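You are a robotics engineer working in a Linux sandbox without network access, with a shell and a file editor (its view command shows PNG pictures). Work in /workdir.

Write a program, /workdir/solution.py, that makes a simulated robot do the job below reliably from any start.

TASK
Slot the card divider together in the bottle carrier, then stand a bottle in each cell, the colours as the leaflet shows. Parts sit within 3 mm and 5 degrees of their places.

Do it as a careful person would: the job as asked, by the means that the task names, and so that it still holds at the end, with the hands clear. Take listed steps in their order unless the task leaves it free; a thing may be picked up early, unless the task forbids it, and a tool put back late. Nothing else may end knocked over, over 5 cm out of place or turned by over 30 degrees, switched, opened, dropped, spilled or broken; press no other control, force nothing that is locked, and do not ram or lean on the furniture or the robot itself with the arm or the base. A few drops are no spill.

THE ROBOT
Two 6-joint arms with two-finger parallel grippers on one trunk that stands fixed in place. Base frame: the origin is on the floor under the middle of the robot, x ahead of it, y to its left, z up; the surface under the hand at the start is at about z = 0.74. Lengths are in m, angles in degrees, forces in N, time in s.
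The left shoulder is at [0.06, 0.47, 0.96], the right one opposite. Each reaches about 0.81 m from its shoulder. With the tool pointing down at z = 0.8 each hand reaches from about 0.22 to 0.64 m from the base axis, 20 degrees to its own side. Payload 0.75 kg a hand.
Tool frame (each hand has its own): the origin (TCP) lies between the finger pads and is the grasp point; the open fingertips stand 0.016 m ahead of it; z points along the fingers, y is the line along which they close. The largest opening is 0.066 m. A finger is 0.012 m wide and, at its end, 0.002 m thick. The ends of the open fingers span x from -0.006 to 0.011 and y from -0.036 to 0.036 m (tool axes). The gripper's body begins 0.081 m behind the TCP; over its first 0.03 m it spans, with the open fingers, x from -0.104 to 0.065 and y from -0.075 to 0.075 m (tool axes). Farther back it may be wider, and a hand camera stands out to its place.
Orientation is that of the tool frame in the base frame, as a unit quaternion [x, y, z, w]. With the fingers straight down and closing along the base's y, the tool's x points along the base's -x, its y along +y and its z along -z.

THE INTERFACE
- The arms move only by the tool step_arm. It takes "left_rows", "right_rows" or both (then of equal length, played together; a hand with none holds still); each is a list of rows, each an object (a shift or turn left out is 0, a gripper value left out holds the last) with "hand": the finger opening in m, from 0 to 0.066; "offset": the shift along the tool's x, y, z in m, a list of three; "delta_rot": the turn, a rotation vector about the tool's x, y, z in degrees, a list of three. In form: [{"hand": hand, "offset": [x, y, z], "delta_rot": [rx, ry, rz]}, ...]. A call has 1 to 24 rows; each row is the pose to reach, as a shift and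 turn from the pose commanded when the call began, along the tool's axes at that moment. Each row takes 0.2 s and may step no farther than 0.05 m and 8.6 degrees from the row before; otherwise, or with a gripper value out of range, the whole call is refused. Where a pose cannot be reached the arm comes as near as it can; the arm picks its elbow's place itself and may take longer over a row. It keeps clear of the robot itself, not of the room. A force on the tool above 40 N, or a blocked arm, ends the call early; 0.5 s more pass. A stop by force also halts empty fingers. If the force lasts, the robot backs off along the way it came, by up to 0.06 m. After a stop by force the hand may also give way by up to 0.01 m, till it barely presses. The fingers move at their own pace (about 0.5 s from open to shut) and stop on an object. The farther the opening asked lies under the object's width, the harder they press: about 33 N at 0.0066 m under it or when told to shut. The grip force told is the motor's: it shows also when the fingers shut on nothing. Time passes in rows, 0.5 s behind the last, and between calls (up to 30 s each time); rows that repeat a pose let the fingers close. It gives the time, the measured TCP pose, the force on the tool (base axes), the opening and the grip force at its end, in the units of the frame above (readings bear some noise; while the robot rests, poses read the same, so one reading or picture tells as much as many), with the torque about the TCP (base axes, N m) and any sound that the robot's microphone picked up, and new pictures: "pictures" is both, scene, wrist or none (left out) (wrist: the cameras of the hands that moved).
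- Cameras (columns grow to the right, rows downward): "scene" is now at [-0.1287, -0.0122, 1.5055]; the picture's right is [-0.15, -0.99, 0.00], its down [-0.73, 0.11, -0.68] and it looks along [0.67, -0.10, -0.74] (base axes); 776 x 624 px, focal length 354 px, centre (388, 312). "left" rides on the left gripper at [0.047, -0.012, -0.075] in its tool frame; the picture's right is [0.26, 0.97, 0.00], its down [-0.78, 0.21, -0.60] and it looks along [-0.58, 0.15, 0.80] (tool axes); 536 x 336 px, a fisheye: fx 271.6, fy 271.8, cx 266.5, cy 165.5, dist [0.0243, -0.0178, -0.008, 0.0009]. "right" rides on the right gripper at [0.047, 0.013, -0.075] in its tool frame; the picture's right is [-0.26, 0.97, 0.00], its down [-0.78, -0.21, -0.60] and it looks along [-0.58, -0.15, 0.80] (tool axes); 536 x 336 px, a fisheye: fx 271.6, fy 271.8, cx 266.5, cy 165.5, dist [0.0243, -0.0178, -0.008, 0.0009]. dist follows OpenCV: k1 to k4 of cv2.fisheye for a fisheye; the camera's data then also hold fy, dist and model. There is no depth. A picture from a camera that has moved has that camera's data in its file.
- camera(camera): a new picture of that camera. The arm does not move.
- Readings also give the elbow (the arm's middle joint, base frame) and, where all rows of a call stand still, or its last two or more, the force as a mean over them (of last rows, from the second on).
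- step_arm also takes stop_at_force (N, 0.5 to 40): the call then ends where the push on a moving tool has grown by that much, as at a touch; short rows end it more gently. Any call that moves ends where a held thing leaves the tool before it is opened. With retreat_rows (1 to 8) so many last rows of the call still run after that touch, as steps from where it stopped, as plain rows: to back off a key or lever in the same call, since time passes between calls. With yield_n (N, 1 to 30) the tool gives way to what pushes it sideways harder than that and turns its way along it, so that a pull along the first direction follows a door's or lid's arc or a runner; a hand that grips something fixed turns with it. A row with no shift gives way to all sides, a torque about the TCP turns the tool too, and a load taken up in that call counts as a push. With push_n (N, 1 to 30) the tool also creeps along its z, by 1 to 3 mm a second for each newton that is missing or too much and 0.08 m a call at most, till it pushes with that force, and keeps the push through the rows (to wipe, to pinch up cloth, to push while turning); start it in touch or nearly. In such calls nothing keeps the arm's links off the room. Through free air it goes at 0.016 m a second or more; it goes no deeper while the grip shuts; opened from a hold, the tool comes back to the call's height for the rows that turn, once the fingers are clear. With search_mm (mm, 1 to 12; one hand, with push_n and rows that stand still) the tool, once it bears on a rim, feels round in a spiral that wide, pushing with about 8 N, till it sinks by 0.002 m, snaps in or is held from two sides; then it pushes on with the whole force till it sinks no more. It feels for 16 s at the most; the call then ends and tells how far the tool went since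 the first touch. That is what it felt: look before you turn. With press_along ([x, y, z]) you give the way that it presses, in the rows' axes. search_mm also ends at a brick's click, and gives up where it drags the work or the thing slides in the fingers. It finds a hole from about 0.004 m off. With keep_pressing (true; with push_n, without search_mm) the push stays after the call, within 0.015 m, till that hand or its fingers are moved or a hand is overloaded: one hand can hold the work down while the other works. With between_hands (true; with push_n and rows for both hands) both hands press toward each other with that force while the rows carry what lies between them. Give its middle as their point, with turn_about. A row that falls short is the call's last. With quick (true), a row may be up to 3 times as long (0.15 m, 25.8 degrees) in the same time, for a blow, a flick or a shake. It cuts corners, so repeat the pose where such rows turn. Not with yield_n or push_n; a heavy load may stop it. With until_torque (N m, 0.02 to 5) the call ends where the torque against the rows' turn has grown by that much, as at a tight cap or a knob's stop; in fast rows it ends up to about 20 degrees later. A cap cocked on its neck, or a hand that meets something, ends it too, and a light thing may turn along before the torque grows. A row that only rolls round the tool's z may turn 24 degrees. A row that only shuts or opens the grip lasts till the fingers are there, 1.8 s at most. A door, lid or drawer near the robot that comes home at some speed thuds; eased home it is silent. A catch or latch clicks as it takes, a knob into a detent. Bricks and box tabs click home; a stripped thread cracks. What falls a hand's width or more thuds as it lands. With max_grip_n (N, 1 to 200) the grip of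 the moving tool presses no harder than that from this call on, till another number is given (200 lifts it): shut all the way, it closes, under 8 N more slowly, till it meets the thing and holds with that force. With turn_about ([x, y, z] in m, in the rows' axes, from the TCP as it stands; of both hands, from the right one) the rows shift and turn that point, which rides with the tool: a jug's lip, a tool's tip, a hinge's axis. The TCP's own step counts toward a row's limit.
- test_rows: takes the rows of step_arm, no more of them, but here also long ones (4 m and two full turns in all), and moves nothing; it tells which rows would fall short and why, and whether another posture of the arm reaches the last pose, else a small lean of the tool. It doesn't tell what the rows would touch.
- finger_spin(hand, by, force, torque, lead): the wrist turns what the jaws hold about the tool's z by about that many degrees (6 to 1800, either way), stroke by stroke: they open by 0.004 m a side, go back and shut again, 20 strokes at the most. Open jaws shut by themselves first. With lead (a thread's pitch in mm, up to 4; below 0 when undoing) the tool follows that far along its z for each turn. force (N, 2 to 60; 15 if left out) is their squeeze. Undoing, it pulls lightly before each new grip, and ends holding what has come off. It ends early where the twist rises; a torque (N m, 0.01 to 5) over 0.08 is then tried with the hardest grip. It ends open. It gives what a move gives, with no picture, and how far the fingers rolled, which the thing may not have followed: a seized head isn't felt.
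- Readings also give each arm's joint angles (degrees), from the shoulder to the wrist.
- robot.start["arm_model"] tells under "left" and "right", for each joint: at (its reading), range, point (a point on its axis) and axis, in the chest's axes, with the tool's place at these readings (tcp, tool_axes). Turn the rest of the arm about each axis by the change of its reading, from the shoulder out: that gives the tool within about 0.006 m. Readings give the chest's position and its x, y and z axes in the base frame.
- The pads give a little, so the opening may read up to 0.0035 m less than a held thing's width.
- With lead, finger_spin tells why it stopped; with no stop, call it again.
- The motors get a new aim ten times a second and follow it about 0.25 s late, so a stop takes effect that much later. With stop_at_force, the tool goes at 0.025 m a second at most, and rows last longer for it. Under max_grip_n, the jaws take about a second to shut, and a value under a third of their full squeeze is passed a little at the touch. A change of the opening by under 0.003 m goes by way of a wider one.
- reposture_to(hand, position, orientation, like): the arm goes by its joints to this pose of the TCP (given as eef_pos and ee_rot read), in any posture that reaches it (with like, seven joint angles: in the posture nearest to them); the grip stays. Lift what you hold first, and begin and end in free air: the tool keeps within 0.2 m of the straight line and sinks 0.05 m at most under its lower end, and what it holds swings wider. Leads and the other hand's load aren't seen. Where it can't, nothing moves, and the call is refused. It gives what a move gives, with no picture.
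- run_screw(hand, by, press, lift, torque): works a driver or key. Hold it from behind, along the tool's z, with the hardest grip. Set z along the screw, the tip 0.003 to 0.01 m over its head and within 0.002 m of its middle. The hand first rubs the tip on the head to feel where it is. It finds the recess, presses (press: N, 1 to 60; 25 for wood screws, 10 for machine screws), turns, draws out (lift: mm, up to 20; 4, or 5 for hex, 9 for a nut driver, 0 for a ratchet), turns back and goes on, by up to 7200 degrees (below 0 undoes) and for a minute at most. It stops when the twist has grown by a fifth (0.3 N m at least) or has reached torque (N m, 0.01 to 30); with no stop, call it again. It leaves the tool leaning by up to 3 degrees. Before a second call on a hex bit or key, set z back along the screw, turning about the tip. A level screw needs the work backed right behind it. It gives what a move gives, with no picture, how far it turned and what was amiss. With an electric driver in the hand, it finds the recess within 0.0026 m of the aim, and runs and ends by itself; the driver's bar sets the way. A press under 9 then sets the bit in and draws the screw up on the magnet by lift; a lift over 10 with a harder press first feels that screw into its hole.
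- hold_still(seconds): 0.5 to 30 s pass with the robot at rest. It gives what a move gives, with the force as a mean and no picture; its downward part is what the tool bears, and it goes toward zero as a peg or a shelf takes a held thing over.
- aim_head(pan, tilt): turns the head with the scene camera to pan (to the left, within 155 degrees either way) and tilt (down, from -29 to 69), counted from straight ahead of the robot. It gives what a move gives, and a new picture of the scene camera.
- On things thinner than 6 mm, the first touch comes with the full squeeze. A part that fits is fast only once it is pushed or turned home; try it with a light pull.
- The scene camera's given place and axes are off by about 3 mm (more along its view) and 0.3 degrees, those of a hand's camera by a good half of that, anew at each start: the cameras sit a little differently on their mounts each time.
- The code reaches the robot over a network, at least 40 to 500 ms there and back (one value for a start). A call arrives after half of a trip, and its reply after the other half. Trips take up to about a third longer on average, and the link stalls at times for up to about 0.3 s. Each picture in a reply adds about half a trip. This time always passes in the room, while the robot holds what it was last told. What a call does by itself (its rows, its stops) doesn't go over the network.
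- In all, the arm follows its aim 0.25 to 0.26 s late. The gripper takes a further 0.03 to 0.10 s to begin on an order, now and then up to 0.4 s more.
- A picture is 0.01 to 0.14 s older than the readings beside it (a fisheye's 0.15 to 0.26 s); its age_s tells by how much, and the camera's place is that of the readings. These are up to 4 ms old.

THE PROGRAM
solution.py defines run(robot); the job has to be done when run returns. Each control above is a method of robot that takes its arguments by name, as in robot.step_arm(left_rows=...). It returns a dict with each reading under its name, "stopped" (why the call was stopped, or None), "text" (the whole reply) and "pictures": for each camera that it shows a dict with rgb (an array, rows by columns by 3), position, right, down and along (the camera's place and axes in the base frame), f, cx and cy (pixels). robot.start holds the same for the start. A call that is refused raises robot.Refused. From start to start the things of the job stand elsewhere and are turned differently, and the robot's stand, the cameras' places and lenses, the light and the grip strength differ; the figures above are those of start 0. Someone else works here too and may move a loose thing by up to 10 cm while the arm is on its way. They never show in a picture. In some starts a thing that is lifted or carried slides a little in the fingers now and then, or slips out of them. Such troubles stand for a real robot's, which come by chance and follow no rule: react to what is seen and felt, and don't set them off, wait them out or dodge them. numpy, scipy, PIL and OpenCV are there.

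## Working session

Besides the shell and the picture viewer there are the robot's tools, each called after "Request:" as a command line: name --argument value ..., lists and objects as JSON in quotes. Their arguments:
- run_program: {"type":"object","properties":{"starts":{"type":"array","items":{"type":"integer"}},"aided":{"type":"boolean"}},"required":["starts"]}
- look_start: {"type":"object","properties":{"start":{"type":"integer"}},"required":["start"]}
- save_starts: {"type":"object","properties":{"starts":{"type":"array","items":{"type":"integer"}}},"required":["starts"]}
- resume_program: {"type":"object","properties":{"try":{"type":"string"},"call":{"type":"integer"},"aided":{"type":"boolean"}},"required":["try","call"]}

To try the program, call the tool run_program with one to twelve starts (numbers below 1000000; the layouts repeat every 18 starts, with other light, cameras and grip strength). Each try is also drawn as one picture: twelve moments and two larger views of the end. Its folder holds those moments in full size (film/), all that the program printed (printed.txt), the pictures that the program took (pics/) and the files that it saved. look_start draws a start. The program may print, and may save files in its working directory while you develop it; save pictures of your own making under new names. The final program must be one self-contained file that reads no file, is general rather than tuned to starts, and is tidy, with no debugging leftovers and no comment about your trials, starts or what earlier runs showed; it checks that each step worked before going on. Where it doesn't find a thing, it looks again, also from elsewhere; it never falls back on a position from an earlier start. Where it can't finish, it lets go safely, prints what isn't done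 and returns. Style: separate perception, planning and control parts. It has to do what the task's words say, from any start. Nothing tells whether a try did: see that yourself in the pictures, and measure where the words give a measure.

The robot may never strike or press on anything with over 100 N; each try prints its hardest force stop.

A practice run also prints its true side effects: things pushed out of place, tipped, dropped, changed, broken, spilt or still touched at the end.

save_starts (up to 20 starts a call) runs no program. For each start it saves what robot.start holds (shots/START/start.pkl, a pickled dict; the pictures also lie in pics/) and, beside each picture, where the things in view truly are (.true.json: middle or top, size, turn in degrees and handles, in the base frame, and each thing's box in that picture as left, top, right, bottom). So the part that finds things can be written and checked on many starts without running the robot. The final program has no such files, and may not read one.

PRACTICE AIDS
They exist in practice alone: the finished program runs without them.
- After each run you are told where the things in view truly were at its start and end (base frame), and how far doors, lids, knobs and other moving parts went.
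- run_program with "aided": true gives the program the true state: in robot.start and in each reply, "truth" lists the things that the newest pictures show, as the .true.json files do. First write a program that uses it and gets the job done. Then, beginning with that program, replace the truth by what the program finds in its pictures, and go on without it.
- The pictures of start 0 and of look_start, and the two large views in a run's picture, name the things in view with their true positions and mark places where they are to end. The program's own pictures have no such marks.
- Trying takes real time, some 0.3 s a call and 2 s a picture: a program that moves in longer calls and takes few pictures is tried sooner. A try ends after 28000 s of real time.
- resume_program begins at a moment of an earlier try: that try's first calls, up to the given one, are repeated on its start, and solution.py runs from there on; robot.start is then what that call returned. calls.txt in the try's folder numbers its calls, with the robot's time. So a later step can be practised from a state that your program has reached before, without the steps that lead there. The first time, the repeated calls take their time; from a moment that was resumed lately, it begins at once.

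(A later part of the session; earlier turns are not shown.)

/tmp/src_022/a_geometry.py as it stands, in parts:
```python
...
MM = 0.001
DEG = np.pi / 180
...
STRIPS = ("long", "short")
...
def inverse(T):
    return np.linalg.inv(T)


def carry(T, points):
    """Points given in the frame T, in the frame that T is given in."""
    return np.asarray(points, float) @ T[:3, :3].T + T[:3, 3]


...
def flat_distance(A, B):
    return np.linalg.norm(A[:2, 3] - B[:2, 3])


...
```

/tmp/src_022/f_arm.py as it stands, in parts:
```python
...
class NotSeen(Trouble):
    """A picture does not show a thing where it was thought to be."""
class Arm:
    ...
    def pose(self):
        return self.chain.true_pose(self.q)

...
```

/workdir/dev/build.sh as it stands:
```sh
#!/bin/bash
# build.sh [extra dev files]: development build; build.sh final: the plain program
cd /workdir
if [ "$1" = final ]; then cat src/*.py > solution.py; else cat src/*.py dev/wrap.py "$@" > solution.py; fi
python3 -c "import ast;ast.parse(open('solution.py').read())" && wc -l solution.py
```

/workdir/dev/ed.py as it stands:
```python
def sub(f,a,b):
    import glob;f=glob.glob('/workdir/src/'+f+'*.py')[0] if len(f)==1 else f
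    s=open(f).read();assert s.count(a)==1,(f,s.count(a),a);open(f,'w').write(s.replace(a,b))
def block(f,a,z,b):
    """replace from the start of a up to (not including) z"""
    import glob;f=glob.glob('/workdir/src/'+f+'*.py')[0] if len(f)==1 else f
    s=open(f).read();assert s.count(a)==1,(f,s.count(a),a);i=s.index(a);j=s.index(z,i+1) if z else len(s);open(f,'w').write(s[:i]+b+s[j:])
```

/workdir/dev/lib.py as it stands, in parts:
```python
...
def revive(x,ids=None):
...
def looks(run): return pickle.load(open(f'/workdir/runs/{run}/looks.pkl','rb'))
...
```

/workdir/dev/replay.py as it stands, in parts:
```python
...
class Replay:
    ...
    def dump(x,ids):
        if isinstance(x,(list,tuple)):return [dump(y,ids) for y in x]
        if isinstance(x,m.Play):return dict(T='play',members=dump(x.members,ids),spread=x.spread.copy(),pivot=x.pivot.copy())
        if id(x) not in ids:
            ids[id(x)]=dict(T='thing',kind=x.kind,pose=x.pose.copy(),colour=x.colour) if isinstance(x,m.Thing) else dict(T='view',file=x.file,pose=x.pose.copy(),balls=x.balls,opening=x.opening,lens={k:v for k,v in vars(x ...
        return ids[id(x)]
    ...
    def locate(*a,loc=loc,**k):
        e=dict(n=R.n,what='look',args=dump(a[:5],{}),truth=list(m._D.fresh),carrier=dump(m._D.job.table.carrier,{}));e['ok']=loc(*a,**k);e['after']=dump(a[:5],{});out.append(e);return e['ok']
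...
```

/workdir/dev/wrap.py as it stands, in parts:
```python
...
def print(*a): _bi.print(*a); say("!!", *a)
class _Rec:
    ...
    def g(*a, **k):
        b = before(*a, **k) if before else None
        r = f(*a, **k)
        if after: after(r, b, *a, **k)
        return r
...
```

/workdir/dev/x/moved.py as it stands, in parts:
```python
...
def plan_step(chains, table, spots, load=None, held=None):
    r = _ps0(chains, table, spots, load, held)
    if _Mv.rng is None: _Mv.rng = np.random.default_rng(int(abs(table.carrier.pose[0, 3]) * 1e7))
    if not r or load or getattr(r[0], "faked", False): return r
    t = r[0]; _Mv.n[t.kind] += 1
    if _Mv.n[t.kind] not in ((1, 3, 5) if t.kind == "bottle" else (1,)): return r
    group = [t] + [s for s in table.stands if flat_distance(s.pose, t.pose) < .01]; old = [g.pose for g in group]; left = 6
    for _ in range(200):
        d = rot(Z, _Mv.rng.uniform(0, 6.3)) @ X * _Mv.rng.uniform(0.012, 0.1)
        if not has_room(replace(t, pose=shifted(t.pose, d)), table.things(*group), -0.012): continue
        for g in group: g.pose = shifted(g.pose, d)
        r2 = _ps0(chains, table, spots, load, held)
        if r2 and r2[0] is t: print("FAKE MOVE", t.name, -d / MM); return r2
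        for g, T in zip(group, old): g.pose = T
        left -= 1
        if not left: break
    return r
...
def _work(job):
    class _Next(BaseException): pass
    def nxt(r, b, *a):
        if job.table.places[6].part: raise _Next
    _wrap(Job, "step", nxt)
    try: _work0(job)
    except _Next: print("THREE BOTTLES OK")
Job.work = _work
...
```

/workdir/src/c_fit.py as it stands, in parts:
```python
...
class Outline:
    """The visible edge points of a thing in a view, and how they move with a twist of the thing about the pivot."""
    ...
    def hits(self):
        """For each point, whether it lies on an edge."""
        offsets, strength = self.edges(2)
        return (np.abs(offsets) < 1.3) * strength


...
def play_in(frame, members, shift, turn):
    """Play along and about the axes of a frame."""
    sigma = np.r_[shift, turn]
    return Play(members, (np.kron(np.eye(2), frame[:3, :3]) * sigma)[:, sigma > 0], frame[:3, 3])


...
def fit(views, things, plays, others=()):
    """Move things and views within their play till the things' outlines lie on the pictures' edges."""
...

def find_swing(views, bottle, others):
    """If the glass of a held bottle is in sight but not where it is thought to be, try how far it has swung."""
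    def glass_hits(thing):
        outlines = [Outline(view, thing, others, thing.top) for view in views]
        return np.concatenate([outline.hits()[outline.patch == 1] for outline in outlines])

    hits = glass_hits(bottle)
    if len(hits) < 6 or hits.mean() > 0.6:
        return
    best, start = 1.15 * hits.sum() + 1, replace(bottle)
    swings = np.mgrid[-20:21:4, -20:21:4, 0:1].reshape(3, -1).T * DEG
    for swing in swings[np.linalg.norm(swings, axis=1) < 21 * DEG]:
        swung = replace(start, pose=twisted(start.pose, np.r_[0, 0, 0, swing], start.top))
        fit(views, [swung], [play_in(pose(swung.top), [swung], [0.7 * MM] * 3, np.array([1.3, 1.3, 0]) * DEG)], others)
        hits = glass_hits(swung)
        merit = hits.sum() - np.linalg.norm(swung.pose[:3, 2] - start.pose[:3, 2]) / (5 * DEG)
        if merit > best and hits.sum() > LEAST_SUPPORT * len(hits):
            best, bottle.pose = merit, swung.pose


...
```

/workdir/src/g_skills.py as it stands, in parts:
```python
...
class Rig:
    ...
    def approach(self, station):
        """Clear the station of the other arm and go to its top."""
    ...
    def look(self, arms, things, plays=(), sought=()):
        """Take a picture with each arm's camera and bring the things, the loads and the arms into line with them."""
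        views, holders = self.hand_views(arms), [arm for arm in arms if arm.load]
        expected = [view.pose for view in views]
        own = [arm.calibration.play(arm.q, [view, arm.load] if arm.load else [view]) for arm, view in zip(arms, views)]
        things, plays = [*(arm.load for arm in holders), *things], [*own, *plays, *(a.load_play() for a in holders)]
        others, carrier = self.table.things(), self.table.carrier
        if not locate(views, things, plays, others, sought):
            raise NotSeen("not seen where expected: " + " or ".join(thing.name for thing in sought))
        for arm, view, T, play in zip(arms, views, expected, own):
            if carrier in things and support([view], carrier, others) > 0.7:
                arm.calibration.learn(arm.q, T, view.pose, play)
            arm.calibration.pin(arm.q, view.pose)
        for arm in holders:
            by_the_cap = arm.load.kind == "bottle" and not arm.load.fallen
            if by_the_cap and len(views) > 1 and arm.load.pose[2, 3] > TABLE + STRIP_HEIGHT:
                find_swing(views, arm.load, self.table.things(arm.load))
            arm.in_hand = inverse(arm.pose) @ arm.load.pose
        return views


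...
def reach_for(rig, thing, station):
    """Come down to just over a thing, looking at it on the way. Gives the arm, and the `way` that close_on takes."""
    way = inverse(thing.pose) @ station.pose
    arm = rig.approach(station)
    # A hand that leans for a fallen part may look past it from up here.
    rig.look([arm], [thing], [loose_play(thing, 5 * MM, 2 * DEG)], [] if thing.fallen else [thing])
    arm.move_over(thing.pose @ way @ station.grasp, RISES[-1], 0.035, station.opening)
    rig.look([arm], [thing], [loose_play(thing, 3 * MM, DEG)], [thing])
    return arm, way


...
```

```bash
cd /workdir; for s in 310 311 312 313 314 315; do echo == $s; grep -A7 "FAKE MOVE" runs/028_start$s/trace.txt | grep "FAKE\|look\|Troub" | cut -c1-190; done
```

```text
== 310
[62 127s] !! FAKE MOVE long strip [ 20.7 -27.2  -0. ]
[65 142s]   look True long strip [0.89] err[-1.7  1.1 -0.5] lean 0.0/0 moved [-1.7  1.6 -0.4  0.  -0.1  0. ] [ 19.2 -26.5   0.    0.    0.    0. ]
[68 146s]   look True long strip [0.88] err[-0.7 -0.4 -0.5] lean 0.0/0 moved [-0.3  0.3  0.3 -0.  -0.1  0. ] [ 1.  -1.5  0.   0.   0.  -0.1]
[92 186s] !! FAKE MOVE clear bottle [-70.4 -19.7  -0. ]
[97 207s]   look False clear bottle [0.01] err[69.5 19.5 -0.5] lean 0.0/0 moved [ 0. -0.  0. -0. -0. -0.] [0. 0. 0. 0. 0. 0.]
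[97 207s] !! Trouble: not seen where expected: clear bottle.
[103 217s]   look True carrier [0.97] true[0.465, -0.001]-90 off[-6.6 -3.2  0.5] | long strip [0.83] err[-0.5 -0.2 -0.4] lean 0.2/0 moved [-0.3 -0.1  0.   0.   0.   0. ]
[145 301s] !! FAKE MOVE short strip [-33.8   0.6  -0. ]
[149 314s]   look True short strip [0.53] err[28.6 -0.2 -0.5] lean 0.0/0 moved [ 0.2 -0.  -0.   0.  -0.  -0. ] [-4.8  0.6  0.   0.   0.   0. ]
[152 318s]   look True short strip [0.82] err[ 3.8 -1.4 -0.5] lean 0.0/0 moved [ 4.1 -0.6  0.6 -0.3 -0.2  0. ] [-24.7  -1.1  -0.    0.    0.   -0.1]
[246 465s] !! FAKE MOVE amber bottle [ 12.3 -11.1  -0. ]
[250 483s]   look True amber bottle [0.96] err[-0.3  1.  -0.5] lean 0.0/0 moved [-0.5  0.4  0.2  0.1  0.  -0. ] [ 11.7 -10.5   0.    0.    0.    0. ]
[253 487s]   look True amber bottle [0.85] err[ 0.3 -0.7 -0.5] lean 0.0/0 moved [-0.1  0.1 -0.3 -0.  -0.  -0. ] [ 0.7 -1.6  0.   0.   0.   0. ]
[319 593s] !! FAKE MOVE blue bottle [-53.5  28.2  -0. ]
[323 617s]   look True blue bottle [0.81] err[ 4.  -1.9 -0.5] lean 0.0/0 moved [ 1.5 -0.8 -0.4 -0.2 -0.2 -0. ] [-49.7  26.6   0.    0.    0.    0. ]
[326 621s]   look True blue bottle [0.9] err[ 0.4 -0.5 -0.5] lean 0.0/0 moved [ 0.3 -0.1  0.2  0.1  0.   0. ] [-3.6  1.4  0.   0.   0.   0. ]
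== 311
[61 133s] !! FAKE MOVE amber bottle [-4.4 26.2 -0. ]
[66 163s]   look True amber bottle [0.93] err[-0.1 -1.9 -0.5] lean 0.0/0 moved [ 0.1 -1.  -0.2 -0.1 -0.   0. ] [-4.2 24.2  0.   0.   0.   0. ]
[69 168s]   look True amber bottle [0.98] err[-0.3 -0.1 -0.5] lean 0.0/0 moved [ 0.  -0.3 -0.6  0.   0.   0. ] [-0.2  1.8  0.   0.   0.   0. ]
[82 195s] !! FAKE MOVE long strip [ 58.9 -76.3  -0. ]
[86 208s]   look False long strip [0.0] err[-58.1  77.2  -0.5] lean 0.0/0 moved [ 0.  0.  0. -0. -0. -0.] [0. 0. 0. 0. 0. 0.]
[86 208s] !! Trouble: not seen where expected: long strip.
[93 225s]   look True carrier [0.83] true[0.565, 0.05]-90 off[2.2 2.7 0.5] moved [-0.1  0.3  0.   0.   0.  -0.4]
[157 363s] !! FAKE MOVE short strip [-77.9  -2.8  -0. ]
[161 374s]   look False short strip [0.04] err[77.5  2.2 -0.5] lean 0.0/0 moved [ 0.  0.  0.  0. -0. -0.] [-0.  0.  0.  0.  0.  0.]
[161 374s] !! Trouble: not seen where expected: short strip.
[169 392s]   look True carrier [0.96] true[0.565, 0.05]-90 off[2.9 3.1 0.5] | long strip [0.91] err[ 0.1 -0.4 -0.5] lean 0.4/0 moved [ 0.5  0.   0.   0.   0.  -0.4]
[325 684s] !! FAKE MOVE green bottle [ 20.4 -25.4  -0. ]
[329 705s]   look True green bottle [0.81] err[-1.9  1.9 -0.5] lean 0.0/0 moved [-0.6  0.8  0.7  0.1  0.1 -0. ] [ 19.4 -23.7   0.    0.    0.    0. ]
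[332 710s]   look True green bottle [0.79] err[-0.8 -0.4 -0.5] lean 0.0/0 moved [-0.1  0.2 -0.4 -0.1  0.  -0. ] [ 1.2 -2.2  0.   0.   0.   0. ]
[380 814s] !! FAKE MOVE blue bottle [28.9 -2.7 -0. ]
[385 837s]   look True blue bottle [0.8] err[-0.7  0.2 -0.5] lean 0.0/0 moved [-1.   0.   0.3  0.1  0.1 -0. ] [28.5 -3.   0.   0.   0.   0. ]
[388 842s]   look True blue bottle [0.94] err[ 0.6 -0.4 -0.5] lean 0.0/0 moved [-0.2  0.1 -0.6 -0.1 -0.  -0. ] [ 1.3 -0.6  0.   0.   0.   0. ]
== 312
[60 110s] !! FAKE MOVE clear bottle [-26.8  -3.6  -0. ]
[63 135s]   look True clear bottle [0.84] err[ 1.6  0.4 -0.5] lean 0.0/0 moved [ 1.   0.1 -0.3  0.  -0.1  0. ] [-25.4  -3.6   0.    0.    0.    0. ]
[66 139s]   look True clear bottle [0.95] err[ 0.1 -0.1 -0.5] lean 0.0/0 moved [ 0.2  0.  -0.2  0.   0.   0. ] [-1.5 -0.5  0.   0.   0.   0. ]
[81 168s] !! FAKE MOVE long strip [ 56.7 -55.1  -0. ]
[85 178s]   look True long strip [0.64] err[-5.  42.1 -0.5] lean 0.0/0 moved [-5.1  1.6 -1.8  0.2  0.1  0. ] [ 50.8 -14.    0.    0.    0.   -0.1]
[85 178s] !! Trouble: the left arm does not reach.
[92 193s]   look True carrier [0.88] true[0.565, 0.0]-90 off[ 4.3 -5.5  0.5] moved [0.3 0.4 0.  0.  0.  0. ]
[157 311s] !! FAKE MOVE short strip [21.3 20.5 -0. ]
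[161 321s]   look True short strip [0.84] err[-1.  -0.8 -0.5] lean 0.0/0 moved [-1.  -1.4 -0.3  0.3  0.2  0. ] [20.  19.5  0.   0.   0.   0.3]
[164 324s]   look True short strip [0.78] err[ 1.1 -0.6 -0.5] lean 0.0/0 moved [-0.2 -0.1  0.4 -0.  -0.  -0. ] [2.1 0.2 0.  0.  0.  0.1]
[299 558s] !! FAKE MOVE amber bottle [-17.4  17.4  -0. ]
[303 581s]   look True amber bottle [0.77] err[ 0.7 -1.5 -0.5] lean 0.0/0 moved [ 0.6 -0.6 -0.6 -0.2 -0.1 -0. ] [-16.4  15.6   0.    0.    0.    0. ]
[306 585s]   look True amber bottle [0.73] err[ 0.  -0.2 -0.5] lean 0.0/0 moved [-0.  -0.2 -0.5 -0.  -0.  -0. ] [-0.7  1.3  0.   0.   0.   0. ]
[403 724s] !! FAKE MOVE blue bottle [-10.1 -50.9  -0. ]
[406 739s]   look True blue bottle [0.57] err[ 0.1  2.6 -0.5] lean 0.0/0 moved [ 0.6  2.2 -0.8  0.3  0.  -0. ] [ -9.3 -48.2   0.    0.    0.    0. ]
[409 743s]   look True blue bottle [0.72] err[-0.5  0.3 -0.5] lean 0.0/0 moved [ 0.1  0.3 -0.5  0.   0.1 -0. ] [-0.7 -2.3  0.   0.   0.   0. ]
== 313
[60 112s] !! FAKE MOVE long strip [  1.8 -33.1  -0. ]
[64 131s]   look True long strip [0.58] err[ 2.6 33.2 -0.5] lean 0.0/0 moved [-0.3  0.1 -0.   0.   0.  -0. ] [ 3.9 -0.7  0.   0.   0.   0.1]
[67 135s]   look True long strip [0.63] err[ 2.9 33.1 -0.5] lean 0.0/0 moved [-0.4  0.2  0.3 -0.  -0.4  0. ] [ 0.3 -0.1  0.   0.   0.   0.1]
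== 314
[61 130s] !! FAKE MOVE long strip [-60.1  67.   -0. ]
[65 151s]   look True long strip [0.6] err[  6.4 -53.1  -0.5] lean 0.0/0 moved [ 2.4 -1.2  0.7 -0.2 -0.8  0. ] [-54.4  14.    0.    0.    0.    0.1]
[68 156s]   look True long strip [0.8] err[  2.5 -51.1  -0.5] lean 0.0/0 moved [ 0.7 -0.4  0.6 -0.1 -0.4 -0. ] [-4.   2.   0.   0.   0.   0.1]
== 315
[61 119s] !! FAKE MOVE long strip [ 15.8 -48.8  -0. ]
[65 140s]   look True long strip [0.51] err[-2.5 48.1 -0.5] lean 0.0/0 moved [-1.6  0.1 -0.1  0.  -0.   0. ] [12.7  0.   0.   0.   0.   0. ]
[68 144s]   look True long strip [0.53] err[-1.9 48.1 -0.5] lean 0.0/0 moved [-0.6  0.4  0.9 -0.  -0.4  0. ] [ 0.6 -0.   0.   0.   0.  -0.1]
```

```bash
cd /workdir; sed -n '/^class Outline/,/^def support/p' src/c_fit.py; cat src/b_shapes.py | sed -n '/^def patches/,$p'
```

```text
class Outline:
    """The visible edge points of a thing in a view, and how they move with a twist of the thing about the pivot."""

    SPACING = 4.0

    def __init__(self, view, thing, others, pivot):
        self.view, self.thing = view, thing
        eye = carry(inverse(thing.pose), view.eye)
        parts = []
        for patch, (corners, tint, (low, high)) in enumerate(patches(thing)):
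            points, tangents = contour(corners, eye, self.SPACING / view.lens.focal[0])
            labels = np.tile([min(patch, 1), CHANNELS.index(tint)], (len(points), 1))
            part = np.c_[carry(thing.pose, points), tangents @ thing.pose[:3, :3].T, labels]
            parts.append(part[(points[:, 2] > low) & (points[:, 2] < high)])
        # From above, a bottle hides its own foot, and glare may make its cap paler than its glass.
        from_above = thing.kind == "bottle" and unit(eye)[2] > 0.95
        table = np.concatenate(parts[:-1] if from_above else parts)
        table = table[view.sees(table[:, :3], [other for other in others if other is not thing])]
        table = table[~(at_pixels(view.glare, view.project(table[:, :3])) & (table[:, 7] <= CHANNELS.index("dark")))]
        points, tangents = table[:, :3], table[:, 3:6]
        self.patch, self.tint = table[:, 6:].T.astype(int)
        self.either_way = (self.patch == 0) & from_above & (thing.colour != "clear")
        self.pixels = view.project(points)
        slope = np.stack([view.project(points + 1e-5 * axis) - self.pixels for axis in (X, Y, Z)], -1) / 1e-5
        self.normals = unit(np.einsum("nij,nj->ni", slope, tangents))[:, ::-1] * [1, -1]
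        self.motion = np.concatenate([slope, np.cross((points - pivot)[:, None], slope)], -1)

    def edges(self, reach):
        """For each point the offset along its normal to the best edge within reach, and that edge's strength."""
        steps = np.arange(-2 * reach - 3, 2 * reach + 4) / 2
        pixels = self.pixels[:, None] + steps[:, None] * self.normals[:, None]
        where = [np.broadcast_to(self.tint[:, None], pixels.shape[:2]), pixels[..., 1], pixels[..., 0]]
        profile = map_coordinates(self.view.channels, where, order=1, mode="nearest")
        drop = (profile[:, :-4] - profile[:, 4:]) / CONTRAST
        before, here, after, steps = drop[:, :-2], drop[:, 1:-1], drop[:, 2:], steps[3:-3]
        strength = np.where((here >= before) & (here > after), np.maximum(here, 0), 0)
        best = (np.arange(len(drop)), (np.tanh(strength / 2) / (1 + (steps / reach) ** 2)).argmax(1))
        between = (before - after)[best] / np.minimum((before - 2 * here + after)[best], -1e-6) / 4
        return steps[best[1]] + np.clip(between, -0.5, 0.5), np.clip(1.5 * strength[best] - 0.5, 0, 1)

    def match(self, twists, stride):
        """How much of the outline lies on edges after each of the twists, roughly."""
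        image, part = self.view.channels, slice(None, None, stride)
        pixels = np.float32(self.pixels[part]) + np.tensordot(np.float32(twists), np.float32(self.motion[part]), (1, 2))
        levels = []
        for side in (-2, 2):
            spot = (pixels + np.float32(side * self.normals[part] + 0.5)).astype(np.int32)
            levels.append(image[self.tint[part], spot[..., 1].clip(0, image.shape[1] - 1),
                                spot[..., 0].clip(0, image.shape[2] - 1)])
        contrast = np.tanh((levels[0] - levels[1]) / (3 * CONTRAST))
        return np.where(self.either_way[part], np.abs(contrast), contrast).sum(1)

    def hits(self):
        """For each point, whether it lies on an edge."""
        offsets, strength = self.edges(2)
        return (np.abs(offsets) < 1.3) * strength


def coarse_search(outlines, motions):
    """The values of unit normal unknowns that best lay the outlines on edges; motions map them to twists."""
    slopes = np.concatenate([outline.motion @ motion for outline, motion in zip(outlines, motions)])
    _, travel, axes = np.linalg.svd(slopes.reshape(-1, slopes.shape[-1]) / np.sqrt(len(slopes)), full_matrices=False)
    stride, random = len(slopes) // 140 + 1, np.random.default_rng(0)

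    def merit(values):
        flat = values.reshape(-1, len(travel))
        match = sum(outline.match(flat @ motion.T, stride) for outline, motion in zip(outlines, motions))
        return (match - 0.5 * (flat ** 2).sum(1)).reshape(values.shape[:-1])

    count = int(np.clip(30 * np.prod(np.maximum(travel / 1.5, 1)), 200, 40000))
    values = 1.2 * random.normal(size=(count, len(travel)))
    values = values[np.argsort(-merit(values))[:8 + count // 800]]
    for pixels in (3, 3, 2, 2, 1, 1, 0.5):
        steps = random.normal(size=(len(values), 40, len(travel))) / np.sqrt(4 + 2 * (travel / pixels) ** 2) @ axes
        steps[:, 0] = 0
        merits = merit(values[:, None] + steps)
        values = values + steps[np.arange(len(values)), merits.argmax(1)]
    return values[merits.max(1).argmax()]


@dataclass(eq=False)
class Play:
    """How some things or views may be off together: the columns of spread are twists about the pivot, one sigma each.

    A fit leaves here what the pictures told about them, as an information matrix over those columns.
    """
    members: list
    spread: np.ndarray
    pivot: np.ndarray
    information: np.ndarray = None


def play_in(frame, members, shift, turn):
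    """Play along and about the axes of a frame."""
    sigma = np.r_[shift, turn]
    return Play(members, (np.kron(np.eye(2), frame[:3, :3]) * sigma)[:, sigma > 0], frame[:3, 3])


def sliding(thing, shift, turn=0.0, riders=()):
    """Play of a thing on the table."""
    return play_in(pose(thing.pose[:3, 3]), [thing, *riders], [shift, shift, 0], [0, 0, turn])


def fit(views, things, plays, others=()):
    """Move things and views within their play till the things' outlines lie on the pictures' edges."""
    pivot, hiders = things[0].top, list({*things, *others})
    ends = np.cumsum([play.spread.shape[1] for play in plays])
    columns = [slice(end - play.spread.shape[1], end) for play, end in zip(plays, ends)]
    motion = {node: np.zeros((6, ends[-1])) for node in [*views, *hiders, *(m for p in plays for m in p.members)]}
    for play, span in zip(plays, columns):
        for member in play.members:
            motion[member][:, span] = repivot(play.pivot, pivot) @ play.spread
    pairs = [(view, thing, motion[thing] - motion[view]) for view in views for thing in things]
    pairs = [pair for pair in pairs if pair[2].any()]
    values = np.zeros(ends[-1])

    def advance(step):
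        values[:] += step
        for play, span in zip(plays, columns):
            for member in play.members:
                member.pose = twisted(member.pose, play.spread @ step[span], play.pivot)

    for span in columns:
        own = [(Outline(view, thing, hiders, pivot), relative[:, span]) for view, thing, relative in pairs
               if relative[:, span].any() and not relative[:, span.stop:].any()]
        if sum(len(outline.pixels) for outline, _ in own) >= 10:
            advance(np.eye(len(values))[:, span] @ coarse_search(*zip(*own)))
    for reach in (5, 3, 2, 2):
        outlines = [Outline(view, thing, hiders, pivot) for view, thing, _ in pairs]
        rows = np.concatenate([np.einsum("ni,nij->nj", outline.normals, outline.motion) @ pair[2]
                               for outline, pair in zip(outlines, pairs)])
        offsets, strength = np.concatenate([outline.edges(reach) for outline in outlines], axis=1)
        step = np.zeros(len(values))
        for _ in range(5):
            weights = strength / (1 + ((offsets - rows @ step) / (0.4 * reach)) ** 2) / EDGE_NOISE ** 2
            normal = rows.T @ (rows * weights[:, None]) + np.eye(len(values))
            step = np.linalg.solve(normal, rows.T @ (weights * offsets) - values)
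        advance(step)
    for play, span in zip(plays, columns):
        play.information = inverse(inverse(normal)[span, span]) - np.eye(span.stop - span.start)


def support(views, thing, others=(), patch=None):
```

```bash
cd /workdir; ls -la runs/*/looks.pkl | awk '{print $9}' | cut -d/ -f2 | tr '\n' ' '; sed -n '/def load_play/,/def /p' src/f_arm.py; grep -n "LEAST_SUPPORT =" src/*; cat src/b_shapes.py | sed -n 1,79p | grep -n -A22 "def strip\|def patches" | head -60; grep -n -A24 "^def patches" src/*.py | cut -c1-170
```

```text
009_start0 009_start13 009_start2 009_start6 010_start0 010_start10 010_start11 010_start12 010_start4 010_start5 010_start6 010_start7 010_start8 010_start9 011_start14 011_start15 011_start16 011_start17 011_start18 011_start19 011_start21 011_start22 011_start23 011_start24 014_start34 014_start35 014_start36 014_start37 014_start38 014_start39 014_start40 014_start42 014_start43 014_start44 015_start45 015_start46 015_start47 015_start48 015_start49 015_start50 015_start52 015_start54 015_start55 015_start57 026_start300 026_start302 026_start303 026_start304 026_start305 026_start306 026_start307 027_start300     def load_play(self):
        """How the load may sit otherwise than thought: it can slide and swivel between the pads."""
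        turn = [2, 3, 1] if self.load.fallen else [0.7, 1.8, 0.7] if self.load.kind == "bottle" else [0.5, 3, 0.5]
        return play_in(self.pose, [self.load], np.array([3, 1.2, 3]) * MM, np.array(turn) * DEG)
src/c_fit.py:16:LEAST_SUPPORT = 0.5
src/c_fit.py:136:def patches(thing):
src/c_fit.py-137-    """Convex patches of the thing, the top one first: corners in its own frame, tint, and the heights between which
src/c_fit.py-138-    their outline counts."""
src/c_fit.py-139-    x, y, z = SIZE[thing.kind] * [0.5, 0.5, 1]
src/c_fit.py-140-    block, anywhere = np.r_[rectangle(x, y, z), rectangle(x, y, 0)], (-np.inf, np.inf)
src/c_fit.py-141-    if thing.kind == "mat":
src/c_fit.py-142-        return [(block, "dark", anywhere)]
src/c_fit.py-143-    if thing.kind == "leaflet":
src/c_fit.py-144-        plan = PLAN_MIDDLE + rectangle(0.068, 0.035, 0)[:, [0, 2, 1]]
src/c_fit.py-145-        return [(block, "bright", anywhere), (plan, "dark", anywhere)]
src/c_fit.py-146-    if thing.kind == "carrier":
src/c_fit.py-147-        return [(rectangle(x, y, z), "bright", anywhere), (rectangle(x - WALL, y - WALL, z), "dark", anywhere)]
src/c_fit.py-148-    if thing.kind in STRIPS and thing.lies:
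src/c_fit.py-149-        slot = rectangle(SLOT_WIDTH / 2, z / 4, 0)[:, [0, 2, 1]]
src/c_fit.py-150-        return [(block, "brown", anywhere), *((middle + slot, "dark", anywhere) for middle in SLOTS[thing.kind])]
src/c_fit.py-151-    if thing.kind in STRIPS:
src/c_fit.py-152-        return [(rectangle(x, y, z), "bright", anywhere), (block, "brown", (-np.inf, z - MM))]
src/c_fit.py-153-    clear, shoulder = thing.colour == "clear", BOTTLE_PROFILE[-2][1]
src/c_fit.py-154-    cap, glass = ("bright", "dark line") if clear else (thing.colour + " cap", thing.colour)
src/c_fit.py-155-    if thing.lies:
src/c_fit.py-156-        return [(np.r_[ring(CAP_RADIUS, z), ring(CAP_RADIUS, z - CAP_HEIGHT)], cap, (z - CAP_HEIGHT + MM, np.inf)),
src/c_fit.py-157-                (BOTTLE_BODY, glass, (-np.inf, shoulder))]
src/c_fit.py-158-    flanks = [] if clear else [(BOTTLE_BODY, glass, (6 * MM, shoulder))]
src/c_fit.py-159-    return [(ring(CAP_RADIUS, z), cap, anywhere), *flanks, (BOTTLE_BODY, "dark line", (-np.inf, 5 * MM))]
src/c_fit.py-160-
```

```bash
cd /workdir/dev; export OMP_NUM_THREADS=1; cat > r13.py <<'E'
from lib import *
def hits_of(views,t,others): return np.concatenate([Outline(v,t,others,t.top).hits() for v in views])
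def scan(views,strip,others):
    out=[]
    for shift in np.r_[-10:0,1:11]*0.01:
        slid=replace(strip,pose=strip.pose@pose(shift*X))
        fit(views,[slid],[play_in(slid.pose,[slid],np.array([4,1,1])*MM,np.array([0,0,0.3])*DEG)],others)
        h=hits_of(views,slid,others);out.append((h.sum(),len(h),carry(inverse(strip.pose),slid.pose[:3,3])[0]))
    return np.array(out)
rng=np.random.default_rng(0);rows=[]
t0=time.time()
for run in sys.argv[2:]:
    for e in looks(run):
        if e['what']!='look' or not e['ok'] or len(e['args'])<5: continue
        if not any(t['kind'] in STRIPS for t in e['args'][4]): continue
        views,things,plays,others,sought=revive(e['after']);s=next(t for t in sought if t.kind in STRIPS);true=s.pose
        o=[x for x in others if x is not s];h=hits_of(views,s,o)
        stage='take' if len(sought)==1 and len(views)==1 else 'hand' if len(sought)==1 else 'ins'
        rows.append(dict(run=run,n=e['n'],kind=s.kind,stage=stage,z=s.pose[2,3],off=0,base=(h.sum(),len(h)),scan=scan(views,s,o)))
        views,things,plays,others,sought=revive(e['args']);s=next(t for t in sought if t.kind in STRIPS)
        s.pose=s.pose@pose(X*rng.choice([-1,1])*rng.uniform(.01,.08 if stage=='take' else .03))
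        if locate(views,things,plays,others,sought):
            off=carry(inverse(s.pose),true[:3,3])[0];o=[x for x in others if x is not s];h=hits_of(views,s,o)
            if abs(off)>.006: rows.append(dict(run=run,n=e['n'],kind=s.kind,stage=stage,z=s.pose[2,3],off=off,base=(h.sum(),len(h)),scan=scan(views,s,o)))
    print(run,len(rows),time.time()-t0,flush=True)
    pickle.dump(rows,open(sys.argv[1],'wb'))
E
timeout 570 python3 r13.py /tmp/sl1.pkl 015_start45 015_start46 015_start47 015_start48 015_start49 015_start50 015_start52 015_start54 015_start55 015_start57 014_start34 014_start35 014_start36 014_start37 014_start38
```

```text
015_start45 4 2.294257640838623
015_start46 27 25.495807647705078
015_start47 31 28.522874116897583
015_start48 56 56.69265818595886
015_start49 60 59.45056915283203
015_start50 74 74.14710021018982
015_start52 90 86.2329740524292
015_start54 106 98.7652895450592
015_start55 110 101.29255509376526
015_start57 133 118.44872903823853
014_start34 140 122.32508206367493
014_start35 144 125.2567937374115
014_start36 154 131.01042079925537
014_start37 165 135.51696801185608
014_start38 169 137.4756531715393
```

```bash
cd /workdir/dev; export OMP_NUM_THREADS=1; timeout 560 python3 r13.py /tmp/sl2.pkl 011_start14 011_start15 011_start16 011_start17 011_start18 011_start19 011_start21 011_start22 011_start23 011_start24 010_start0 010_start10 010_start11 010_start12 010_start4 010_start5 010_start6 010_start7 2>&1 | tail -3
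cat > r14.py <<'E'
import pickle,numpy as np,glob
rows=[r for f in glob.glob('/tmp/sl?.pkl') for r in pickle.load(open(f,'rb'))]
def merit(h,n): return h-0.5*(n-h)
for st in ('take','hand','ins'):
  for kind in ('long','short'):
    R=[r for r in rows if r['stage']==st and r['kind']==kind]
    for r in R:
        s=r['scan'];s=s[abs(s[:,2])>.007];m=merit(s[:,0],s[:,1]);k=m.argmax();r['gain']=(m[k]-merit(*r['base']))/r['base'][1];r['to']=s[k,2];r['best']=s[k]
    a=sorted([r for r in R if not r['off']],key=lambda r:-r['gain']);b=sorted([r for r in R if r['off']],key=lambda r:r['gain'])
    print(st,kind,len(a),len(b))
    print('  true :',' '.join('%.2f(%d)'%(r['gain'],r['to']*1e3) for r in a[:12]),[(r['run'],r['n']) for r in a[:3]])
    print('  wrong:',' '.join('%.2f%s'%(r['gain'],'' if abs(r['to']-r['off'])<.005 else '(%d/%d)'%(r['to']*1e3,r['off']*1e3)) for r in b[:40]))
E
python3 r14.py
```

```text
010_start12 556 525.302663564682
010_start4 567 534.3072242736816
010_start5 571 536.259149312973
take long 70 66
  true : 0.09(8) -0.04(9) -0.04(7) -0.04(7) -0.05(10) -0.05(7) -0.05(7) -0.05(-8) -0.05(9) -0.06(9) -0.06(8) -0.06(9) [('011_start23', 153), ('010_start10', 112), ('015_start54', 66)]
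  wrong: 0.07 0.08 0.08 0.10 0.10 0.11 0.12 0.13 0.13 0.13 0.14 0.14 0.16 0.16 0.17 0.18 0.18 0.18 0.19 0.19 0.20 0.22 0.22 0.22 0.24 0.25 0.25 0.26 0.28 0.28 0.28 0.29 0.31 0.33 0.34 0.36 0.39 0.39 0.40 0.40
take short 100 61
  true : -0.00(7) -0.07(8) -0.07(8) -0.10(8) -0.12(-7) -0.12(-8) -0.13(-8) -0.14(7) -0.14(-7) -0.15(-8) -0.15(-8) -0.15(-8) [('014_start36', 139), ('011_start23', 193), ('011_start21', 130)]
  wrong: -0.20 -0.17(19/7) -0.14 -0.01(10/25) 0.04 0.12 0.13(10/18) 0.15 0.19 0.19(-15/-22) 0.21 0.22 0.24 0.25 0.31 0.31(-17/-23) 0.31 0.32 0.34 0.34 0.36 0.36 0.36 0.38 0.40 0.40 0.41 0.41 0.41(22/29) 0.47 0.47 0.47 0.49 0.53 0.54 0.54 0.56 0.58 0.59 0.59
hand long 4 4
  true : -0.02(18) -0.03(9) -0.09(13) -0.18(16) [('011_start15', 104), ('011_start23', 163), ('011_start24', 100)]
  wrong: 0.02 0.03 0.15 0.27
hand short 6 5
  true : -0.21(19) -0.21(-10) -0.21(15) -0.22(18) -0.22(18) -0.23(18) [('010_start10', 199), ('011_start24', 178), ('015_start48', 192)]
  wrong: 0.21 0.24 0.25 0.30 0.35
ins long 60 56
  true : 0.03(88) 0.02(89) 0.00(88) -0.01(7) -0.03(-50) -0.06(19) -0.06(58) -0.06(89) -0.06(88) -0.07(-51) -0.08(-28) -0.08(32) [('011_start19', 79), ('011_start21', 77), ('011_start22', 101)]
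  wrong: -0.03(58/7) 0.03 0.05 0.07 0.07 0.07 0.08 0.08 0.10 0.12 0.13 0.13 0.14 0.14 0.14 0.15 0.15 0.15 0.16 0.16(69/-16) 0.17 0.17 0.17 0.18 0.18 0.18 0.19 0.19 0.19 0.19 0.20 0.21 0.21 0.21 0.21 0.21 0.22 0.22 0.22 0.23
ins short 163 145
  true : -0.07(17) -0.08(10) -0.09(10) -0.10(7) -0.10(-7) -0.12(18) -0.13(10) -0.14(22) -0.14(9) -0.14(20) -0.15(9) -0.15(7) [('011_start17', 213), ('011_start21', 186), ('011_start19', 188)]
  wrong: -0.01(16/6) 0.13 0.14 0.15 0.15 0.15 0.15 0.17 0.21 0.21 0.21 0.21 0.21 0.21 0.22 0.22 0.23 0.23 0.23 0.23 0.23 0.24 0.24 0.24 0.24 0.26 0.27 0.27 0.28 0.28 0.29 0.29 0.29 0.29 0.30 0.30 0.31 0.31 0.31 0.31
```

```bash
cd /workdir/dev; export OMP_NUM_THREADS=1; cat > r15.py <<'E'
import pickle,numpy as np,glob,re
rows=[r for f in glob.glob('/tmp/sl?.pkl') for r in pickle.load(open(f,'rb'))]
for w in (0.5,1):
 for a,b in ((0.03,1),(0.05,1),(0.04,.7),(0.03,1.5),(0.07,1)):
  fp=[];fn=[]
  for r in rows:
    s=r['scan'];h,n=r['base'];g=(s[:,0]-w*(s[:,1]-s[:,0])-(h-w*(n-h)))/n-b*abs(s[:,2])-a;k=g.argmax();to=s[k,2] if g[k]>0 else 0
    if abs(to-r['off'])>.005:(fn if r['off'] else fp).append('%s%s%d/%d'%(r['stage'][0],r['kind'][0],to*1e3,r['off']*1e3))
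  print(w,a,b,'FP',fp,'FN',len(fn),sum(bool(r['off']) for r in rows),fn if (w,a,b)==(.5,.05,1) else '')
# small moves on true poses
for r in rows:
    s=r['scan'];h,n=r['base'];g=(s[:,0]-.5*(s[:,1]-s[:,0])-(h-.5*(n-h)))/n-abs(s[:,2])-.05;k=g.argmax()
    if not r['off'] and g[k]>0:print(r['run'],r['n'],r['stage'],r['kind'],round(g[k],2),round(s[k,2]*1e3,1),round(h/n,2))
big=[]
for f in glob.glob('/workdir/runs/01[1-8]*/trace.txt')+glob.glob('/workdir/runs/02[0-7]*/trace.txt'):
    for l in open(f):
        if 'look True' in l and '|' not in l and 'carrier' not in l:
            v=re.findall(r'\[([-\d. ]+)\]',l.split('moved')[1])
            if len(v)==2:
                x=np.array(v[1].split(),float);big.append((round(np.hypot(*x[:2]),1),f.split('/')[-2],l[:70]))
print(len(big));[print(b) for b in sorted(big)[-12:]]
E
python3 r15.py
```

```text
0.5 0.03 1 FP ['is5/0', 'tl8/0'] FN 12 337 
0.5 0.05 1 FP ['is5/0', 'tl8/0'] FN 16 337 ['ts-17/-23', 'ts0/7', 'ts6/15', 'il0/31', 'ts10/18', 'il0/7', 'il0/-18', 'ts0/14', 'ts0/6', 'il0/-18', 'hl0/-19', 'hl0/-7', 'il0/-10', 'ts22/29', 'ts0/25', 'ts-15/-22']
0.5 0.04 0.7 FP ['is5/0', 'tl8/0'] FN 13 337 
0.5 0.03 1.5 FP ['is5/0', 'tl8/0'] FN 13 337 
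0.5 0.07 1 FP ['is5/0', 'tl8/0'] FN 22 337 
1 0.03 1 FP ['is5/0', 'tl8/0'] FN 9 337 
1 0.05 1 FP ['is5/0', 'tl8/0'] FN 10 337 
1 0.04 0.7 FP ['is5/0', 'tl8/0'] FN 9 337 
1 0.03 1.5 FP ['is5/0', 'tl8/0'] FN 9 337 
1 0.07 1 FP ['is5/0'] FN 13 337 
015_start57 84 ins long 0.0 -0.6 0.77
011_start15 148 ins short 0.04 5.9 0.69
011_start17 213 ins short 0.02 -0.6 0.77
011_start22 199 ins short 0.01 -0.9 0.88
011_start23 153 take long 0.03 8.3 0.71
010_start10 257 ins short 0.0 0.1 0.87
1469
(np.float64(4.5), '018_start115', '[480 902s]   look True clear bottle [0.84] err[-1.7  1.7 -0.5] lean 0.')
(np.float64(4.6), '014_start39', '[151 282s]   look True long strip [0.68] err[ 2.4 -1.2 -0.5] lean 0.0/')
(np.float64(4.8), '013_start31', '[219 414s]   look True amber bottle [0.97] err[-1.5  1.4 -0.5] lean 0.')
(np.float64(5.4), '018_start112', '[110 213s]   look True clear bottle [0.88] err[-2.6 -1.1 -0.5] lean 0.')
(np.float64(5.6), '014_start43', '[63 134s]   look True clear bottle [0.89] err[-0.6  0.5 -0.5] lean 0.0')
(np.float64(6.5), '016_start65', '[519 1356s]   look True amber bottle [0.92] err[ 3.6  1.  -0.5] lean 0')
(np.float64(7.0), '014_start38', '[76 166s]   look True green bottle [0.92] err[ 4.  -2.3 -0.5] lean 0.0')
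(np.float64(9.6), '026_start301', '[252 572s]   look True short strip [0.57] err[-26.5  -8.2  39.2] lean ')
(np.float64(10.2), '025_start205', '[69 717s]   look True short strip [0.93] err[ 1.4 -1.1  0. ] lean 90.0')
(np.float64(10.3), '011_start19', '[403 677s]   look True clear bottle [0.92] err[-1.2  0.9 -0.5] lean 0.')
(np.float64(12.2), '027_start303', '[335 934s]   look True long strip [0.93] err[0.7 0.9 0.7] lean 89.3/90')
(np.float64(12.6), '025_start205', '[124 846s]   look True short strip [0.93] err[ 0.9 -0.2  0. ] lean 90.')
```

```bash
cd /workdir; grep "^\[148 " runs/011_start15/trace.txt | cut -c1-150;  grep "^\[15[36] " runs/011_start23/trace.txt | cut -c1-150
```

```text
[148 292s]   look True short strip [0.98, 0.42] err[-5.9 -0.6 -0.3] lean 0.5/0 | carrier [0.96, 0.93] true[0.565, 0.0]-90 off[1.  2.6 0.5] | mat [0.96
[148 292s]       miss [ 1.5 -3.2 19.6] [ 1.7 -3.3 18.8]
[153 376s]   look True long strip [0.69] err[ 0.3  0.4 -0.5] lean 0.0/3 moved [ 0.1  0.  -0.1 -0.  -0.  -0. ] [-0.7 -0.4  0.   0.   0.   0.1]
[156 383s]     mv l 7 [692.  403.2 861.1] e [ -4.7  -0.8 -11.2   0.5   1.5  -0.5] F [-2.5, -0.1, -5.9] q [  1.  62.  31. -23.  78. -83.]
```

```bash
cd /workdir/dev; export OMP_NUM_THREADS=1; PYTHONPATH=. python3 - <<'E'
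from ed import *
sub('c','''def find_swing(''','''def find_slide(views, strip, others):
    """Most of a strip's outline runs along it, so a fit may miss a shift that way: try such shifts."""
    def votes(thing):
        return 2 * np.concatenate([Outline(view, thing, others, thing.top).hits() for view in views]) - 1

    start, given = strip.pose, votes(strip)
    best = given.sum() + 0.07 * len(given)
    for shift in np.r_[-10:0, 1:11] * 0.01:
        slid = replace(strip, pose=start @ pose(shift * X))
        fit(views, [slid], [play_in(slid.pose, [slid], [4 * MM, MM, 0], 0.3 * DEG * Z)], others)
        merit = votes(slid).sum() - len(given) * flat_distance(slid.pose, start)
        if merit > best:
            best, strip.pose = merit, slid.pose


def find_swing(''')
sub('g','''        for arm in holders:
            by_the_cap''','''        for thing in sought:
            if thing.kind in STRIPS and not thing.fallen:
                find_slide(views, thing, self.table.things(thing))
        for arm in holders:
            by_the_cap''')
sub('g','''    way = inverse(thing.pose) @ station.pose
    arm = rig.approach(station)
''','''    way, expected = inverse(thing.pose) @ station.pose, thing.pose
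    arm = rig.approach(station)
''')
sub('g','''[] if thing.fallen else [thing])
''','''[] if thing.fallen else [thing])
    if not thing.fallen and flat_distance(thing.pose, expected) > 0.018:
        raise NotSeen(f"the {thing.name} is not where it was")
''')
E
python3 - <<'E'
import re,glob,numpy as np
big=[]
for f in glob.glob('/workdir/runs/01[0-8]*/trace.txt')+glob.glob('/workdir/runs/02[0-7]*/trace.txt'):
    for l in open(f):
        if 'look True' in l and '| carrier' in l and 'strip' in l[:45]:
            v=re.findall(r'\[([-\d. ]+)\]',l.split('moved')[1]);x=np.array(v[-1].split(),float);big.append((round(float(np.linalg.norm(x[:3])),1),f.split('/')[-2],l[:85],x))
print(len(big));[print(*b) for b in sorted(big,key=lambda b:b[0])[-8:]]
print();[print(*b) for b in sorted(big,key=lambda b:np.linalg.norm(b[3][3:]))[-4:]]
def er(b):
    m=re.search(r'err\[([-\d. ]+)\]',b[2]);return np.linalg.norm(np.array(m[1].split(),float)) if m else 0
print();[print(*b) for b in sorted(big,key=er)[-8:]]
E
cat > r16.py <<'E'
from lib import *
e=[e for e in looks('015_start46') if e['what']=='look' and len(e['args'])>4 and any(t['kind'] in STRIPS for t in e['args'][4])][0]
views,things,plays,others,sought=revive(e['after']);s=sought[0];T=s.pose;o=[x for x in others if x is not s]
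for d in ([0,0,0],[.03,0,0],[0,2,0],[0,0,1]):
    s.pose=T@pose(np.array(d,float));t=time.time();find_slide(views,s,o);print(d,carry(inverse(T),s.pose[:3,3])/MM,time.time()-t)
E
python3 r16.py
```

```text
739
4.0 015_start57 [78 154s]   look True long strip [0.8, 0.64] err[-0.5 -0.2 -0.1] lean 2.3/2 | carrier [ 0.3  0.2 -4.   2.3 -0.1 -0.1]
4.1 013_start30 [192 379s]   look True short strip [0.94, 0.66] err[ 0.5  0.7 -0.7] lean 0.5/0 | carr [-1.7 -0.3 -3.7  0.2  0.5 -0.1]
4.7 010_start10 [125 270s]   look True long strip [0.83, 0.75] err[-0.5 -0.5  0.7] lean 4.4/4 | carri [-0.  -0.2 -4.7  4.4  0.   0. ]
4.7 010_start11 [169 331s]   look True short strip [0.96, 0.83] err[-0.8  0.5 -0.5] lean 0.9/1 | carr [-4.7  0.5 -0.4 -0.1 -0.2 -0.2]
4.9 011_start15 [153 297s]   look True short strip [0.98, 0.71] err[-0.5 -0.4  0.1] lean 5.2/5 | carr [ 4.8  0.8 -0.9 -0.1 -1.   0. ]
5.0 013_start27 [78 180s]   look True long strip [0.83, 0.71] err[-1.  -0.3  0.3] lean 2.3/2 | carrie [ 0.9  1.  -4.8  2.3  0.1 -0. ]
5.7 010_start11 [162 323s]   look True short strip [0.98, 0.63] err[ 4.  -1.2 -0.8] lean 5.4/5 | carr [ 5.7  0.3 -0.6 -0.1  0.  -0.1]
6.5 016_start63 [80 170s]   look True long strip [0.67, 0.61] err[-0.1 -0.3 -0.1] lean 3.2/3 | carrie [ 0.9  0.  -6.4  3.2  0.  -0.1]

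1.0 010_start4 [179 399s]   look True long strip [0.74, 0.77] err[ 0.1  0.3 -0.1] lean 4.8/5 | carri [ 0.5 -0.   0.9  4.9 -0.   0.1]
2.7 018_start103 [143 296s]   look True short strip [0.92, 0.62] err[ 0.8 -0.9  0.3] lean 5.0/5 | carr [ 1.2  0.4  2.4 -0.2  5.   0. ]
2.1 013_start32 [181 321s]   look True short strip [0.95, 0.76] err[-0.5 -0.3  0.1] lean 6.2/6 | carr [ 1.9  0.4 -0.9 -0.2  6.2  0. ]
3.0 013_start14 [186 339s]   look True short strip [0.94, 0.65] err[-0.6 -1.1  0.4] lean 6.8/7 | carr [ 2.8  0.8 -0.8 -0.2  6.8  0. ]

1.2 010_start9 [87 173s]   look True long strip [0.68, 0.74] err[-0.3 -3.3  0.2] lean 0.2/0 | carrie [ 1.  -0.6 -0.   0.1  0.1 -0.1]
1.9 026_start302 [128 313s]   look True long strip [0.68, 0.58] err[-0.2 -3.  -1.5] lean 0.8/0 | carri [ 0.1 -1.1 -1.5 -0.7  0.4 -0.1]
0.8 027_start305 [181 384s]   look True long strip [0.78, 0.89] err[-0.9 -3.3 -0.1] lean 0.1/1 | carri [ 0.2 -0.8  0.2 -0.4  0.1  0.1]
1.0 011_start22 [107 252s]   look True long strip [0.8, 0.85] err[-0.6  3.4 -0.7] lean 1.1/0 | carrie [ 0.5  0.8  0.4  0.9  0.6 -0. ]
0.8 013_start26 [84 165s]   look True long strip [0.76, 0.82] err[-1.2  3.8 -0.6] lean 1.4/0 | carrie [-0.   0.8 -0.2  0.6  0.9 -0.1]
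3.6 015_start54 [80 170s]   look True long strip [0.83, 0.6] err[-0.2 -4.1  0.2] lean 0.3/0 | carrier [ 0.2 -3.3 -1.4  0.2 -0.  -0.1]
5.7 010_start11 [162 323s]   look True short strip [0.98, 0.63] err[ 4.  -1.2 -0.8] lean 5.4/5 | carr [ 5.7  0.3 -0.6 -0.1  0.  -0.1]
4.0 011_start15 [148 292s]   look True short strip [0.98, 0.42] err[-5.9 -0.6 -0.3] lean 0.5/0 | carr [-3.6 -0.1  1.7  0.1  0.4  0.1]
[0, 0, 0] [0. 0. 0.] 0.7119858264923096
[0.03, 0, 0] [-0.06  0.    0.  ] 0.7240879535675049
[0, 2, 0] [   0. 2000.    0.] 0.32967138290405273
[0, 0, 1] [   0.    0. 1000.] 0.324810266494751
```

```bash
cd /workdir; sed -i 's/if job.table.places\[6\].part: raise _Next/if job.table.places[3].part and any(a.load for a in job.rig.arms): raise _Next/; s/THREE BOTTLES OK/DIVIDER OK/; /^Job.finish/d; s/else (1,))/else (1, 2, 3) if t.kind == "short" else (1,))/' dev/x/moved.py; tail -12 dev/x/moved.py; dev/build.sh dev/x/moved.py
```

```text
        left -= 1
        if not left: break
    return r
_work0 = Job.work
def _work(job):
    class _Next(BaseException): pass
    def nxt(r, b, *a):
        if job.table.places[3].part and any(a.load for a in job.rig.arms): raise _Next
    _wrap(Job, "step", nxt)
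    try: _work0(job)
    except _Next: print("DIVIDER OK")
Job.work = _work
2447 solution.py
```

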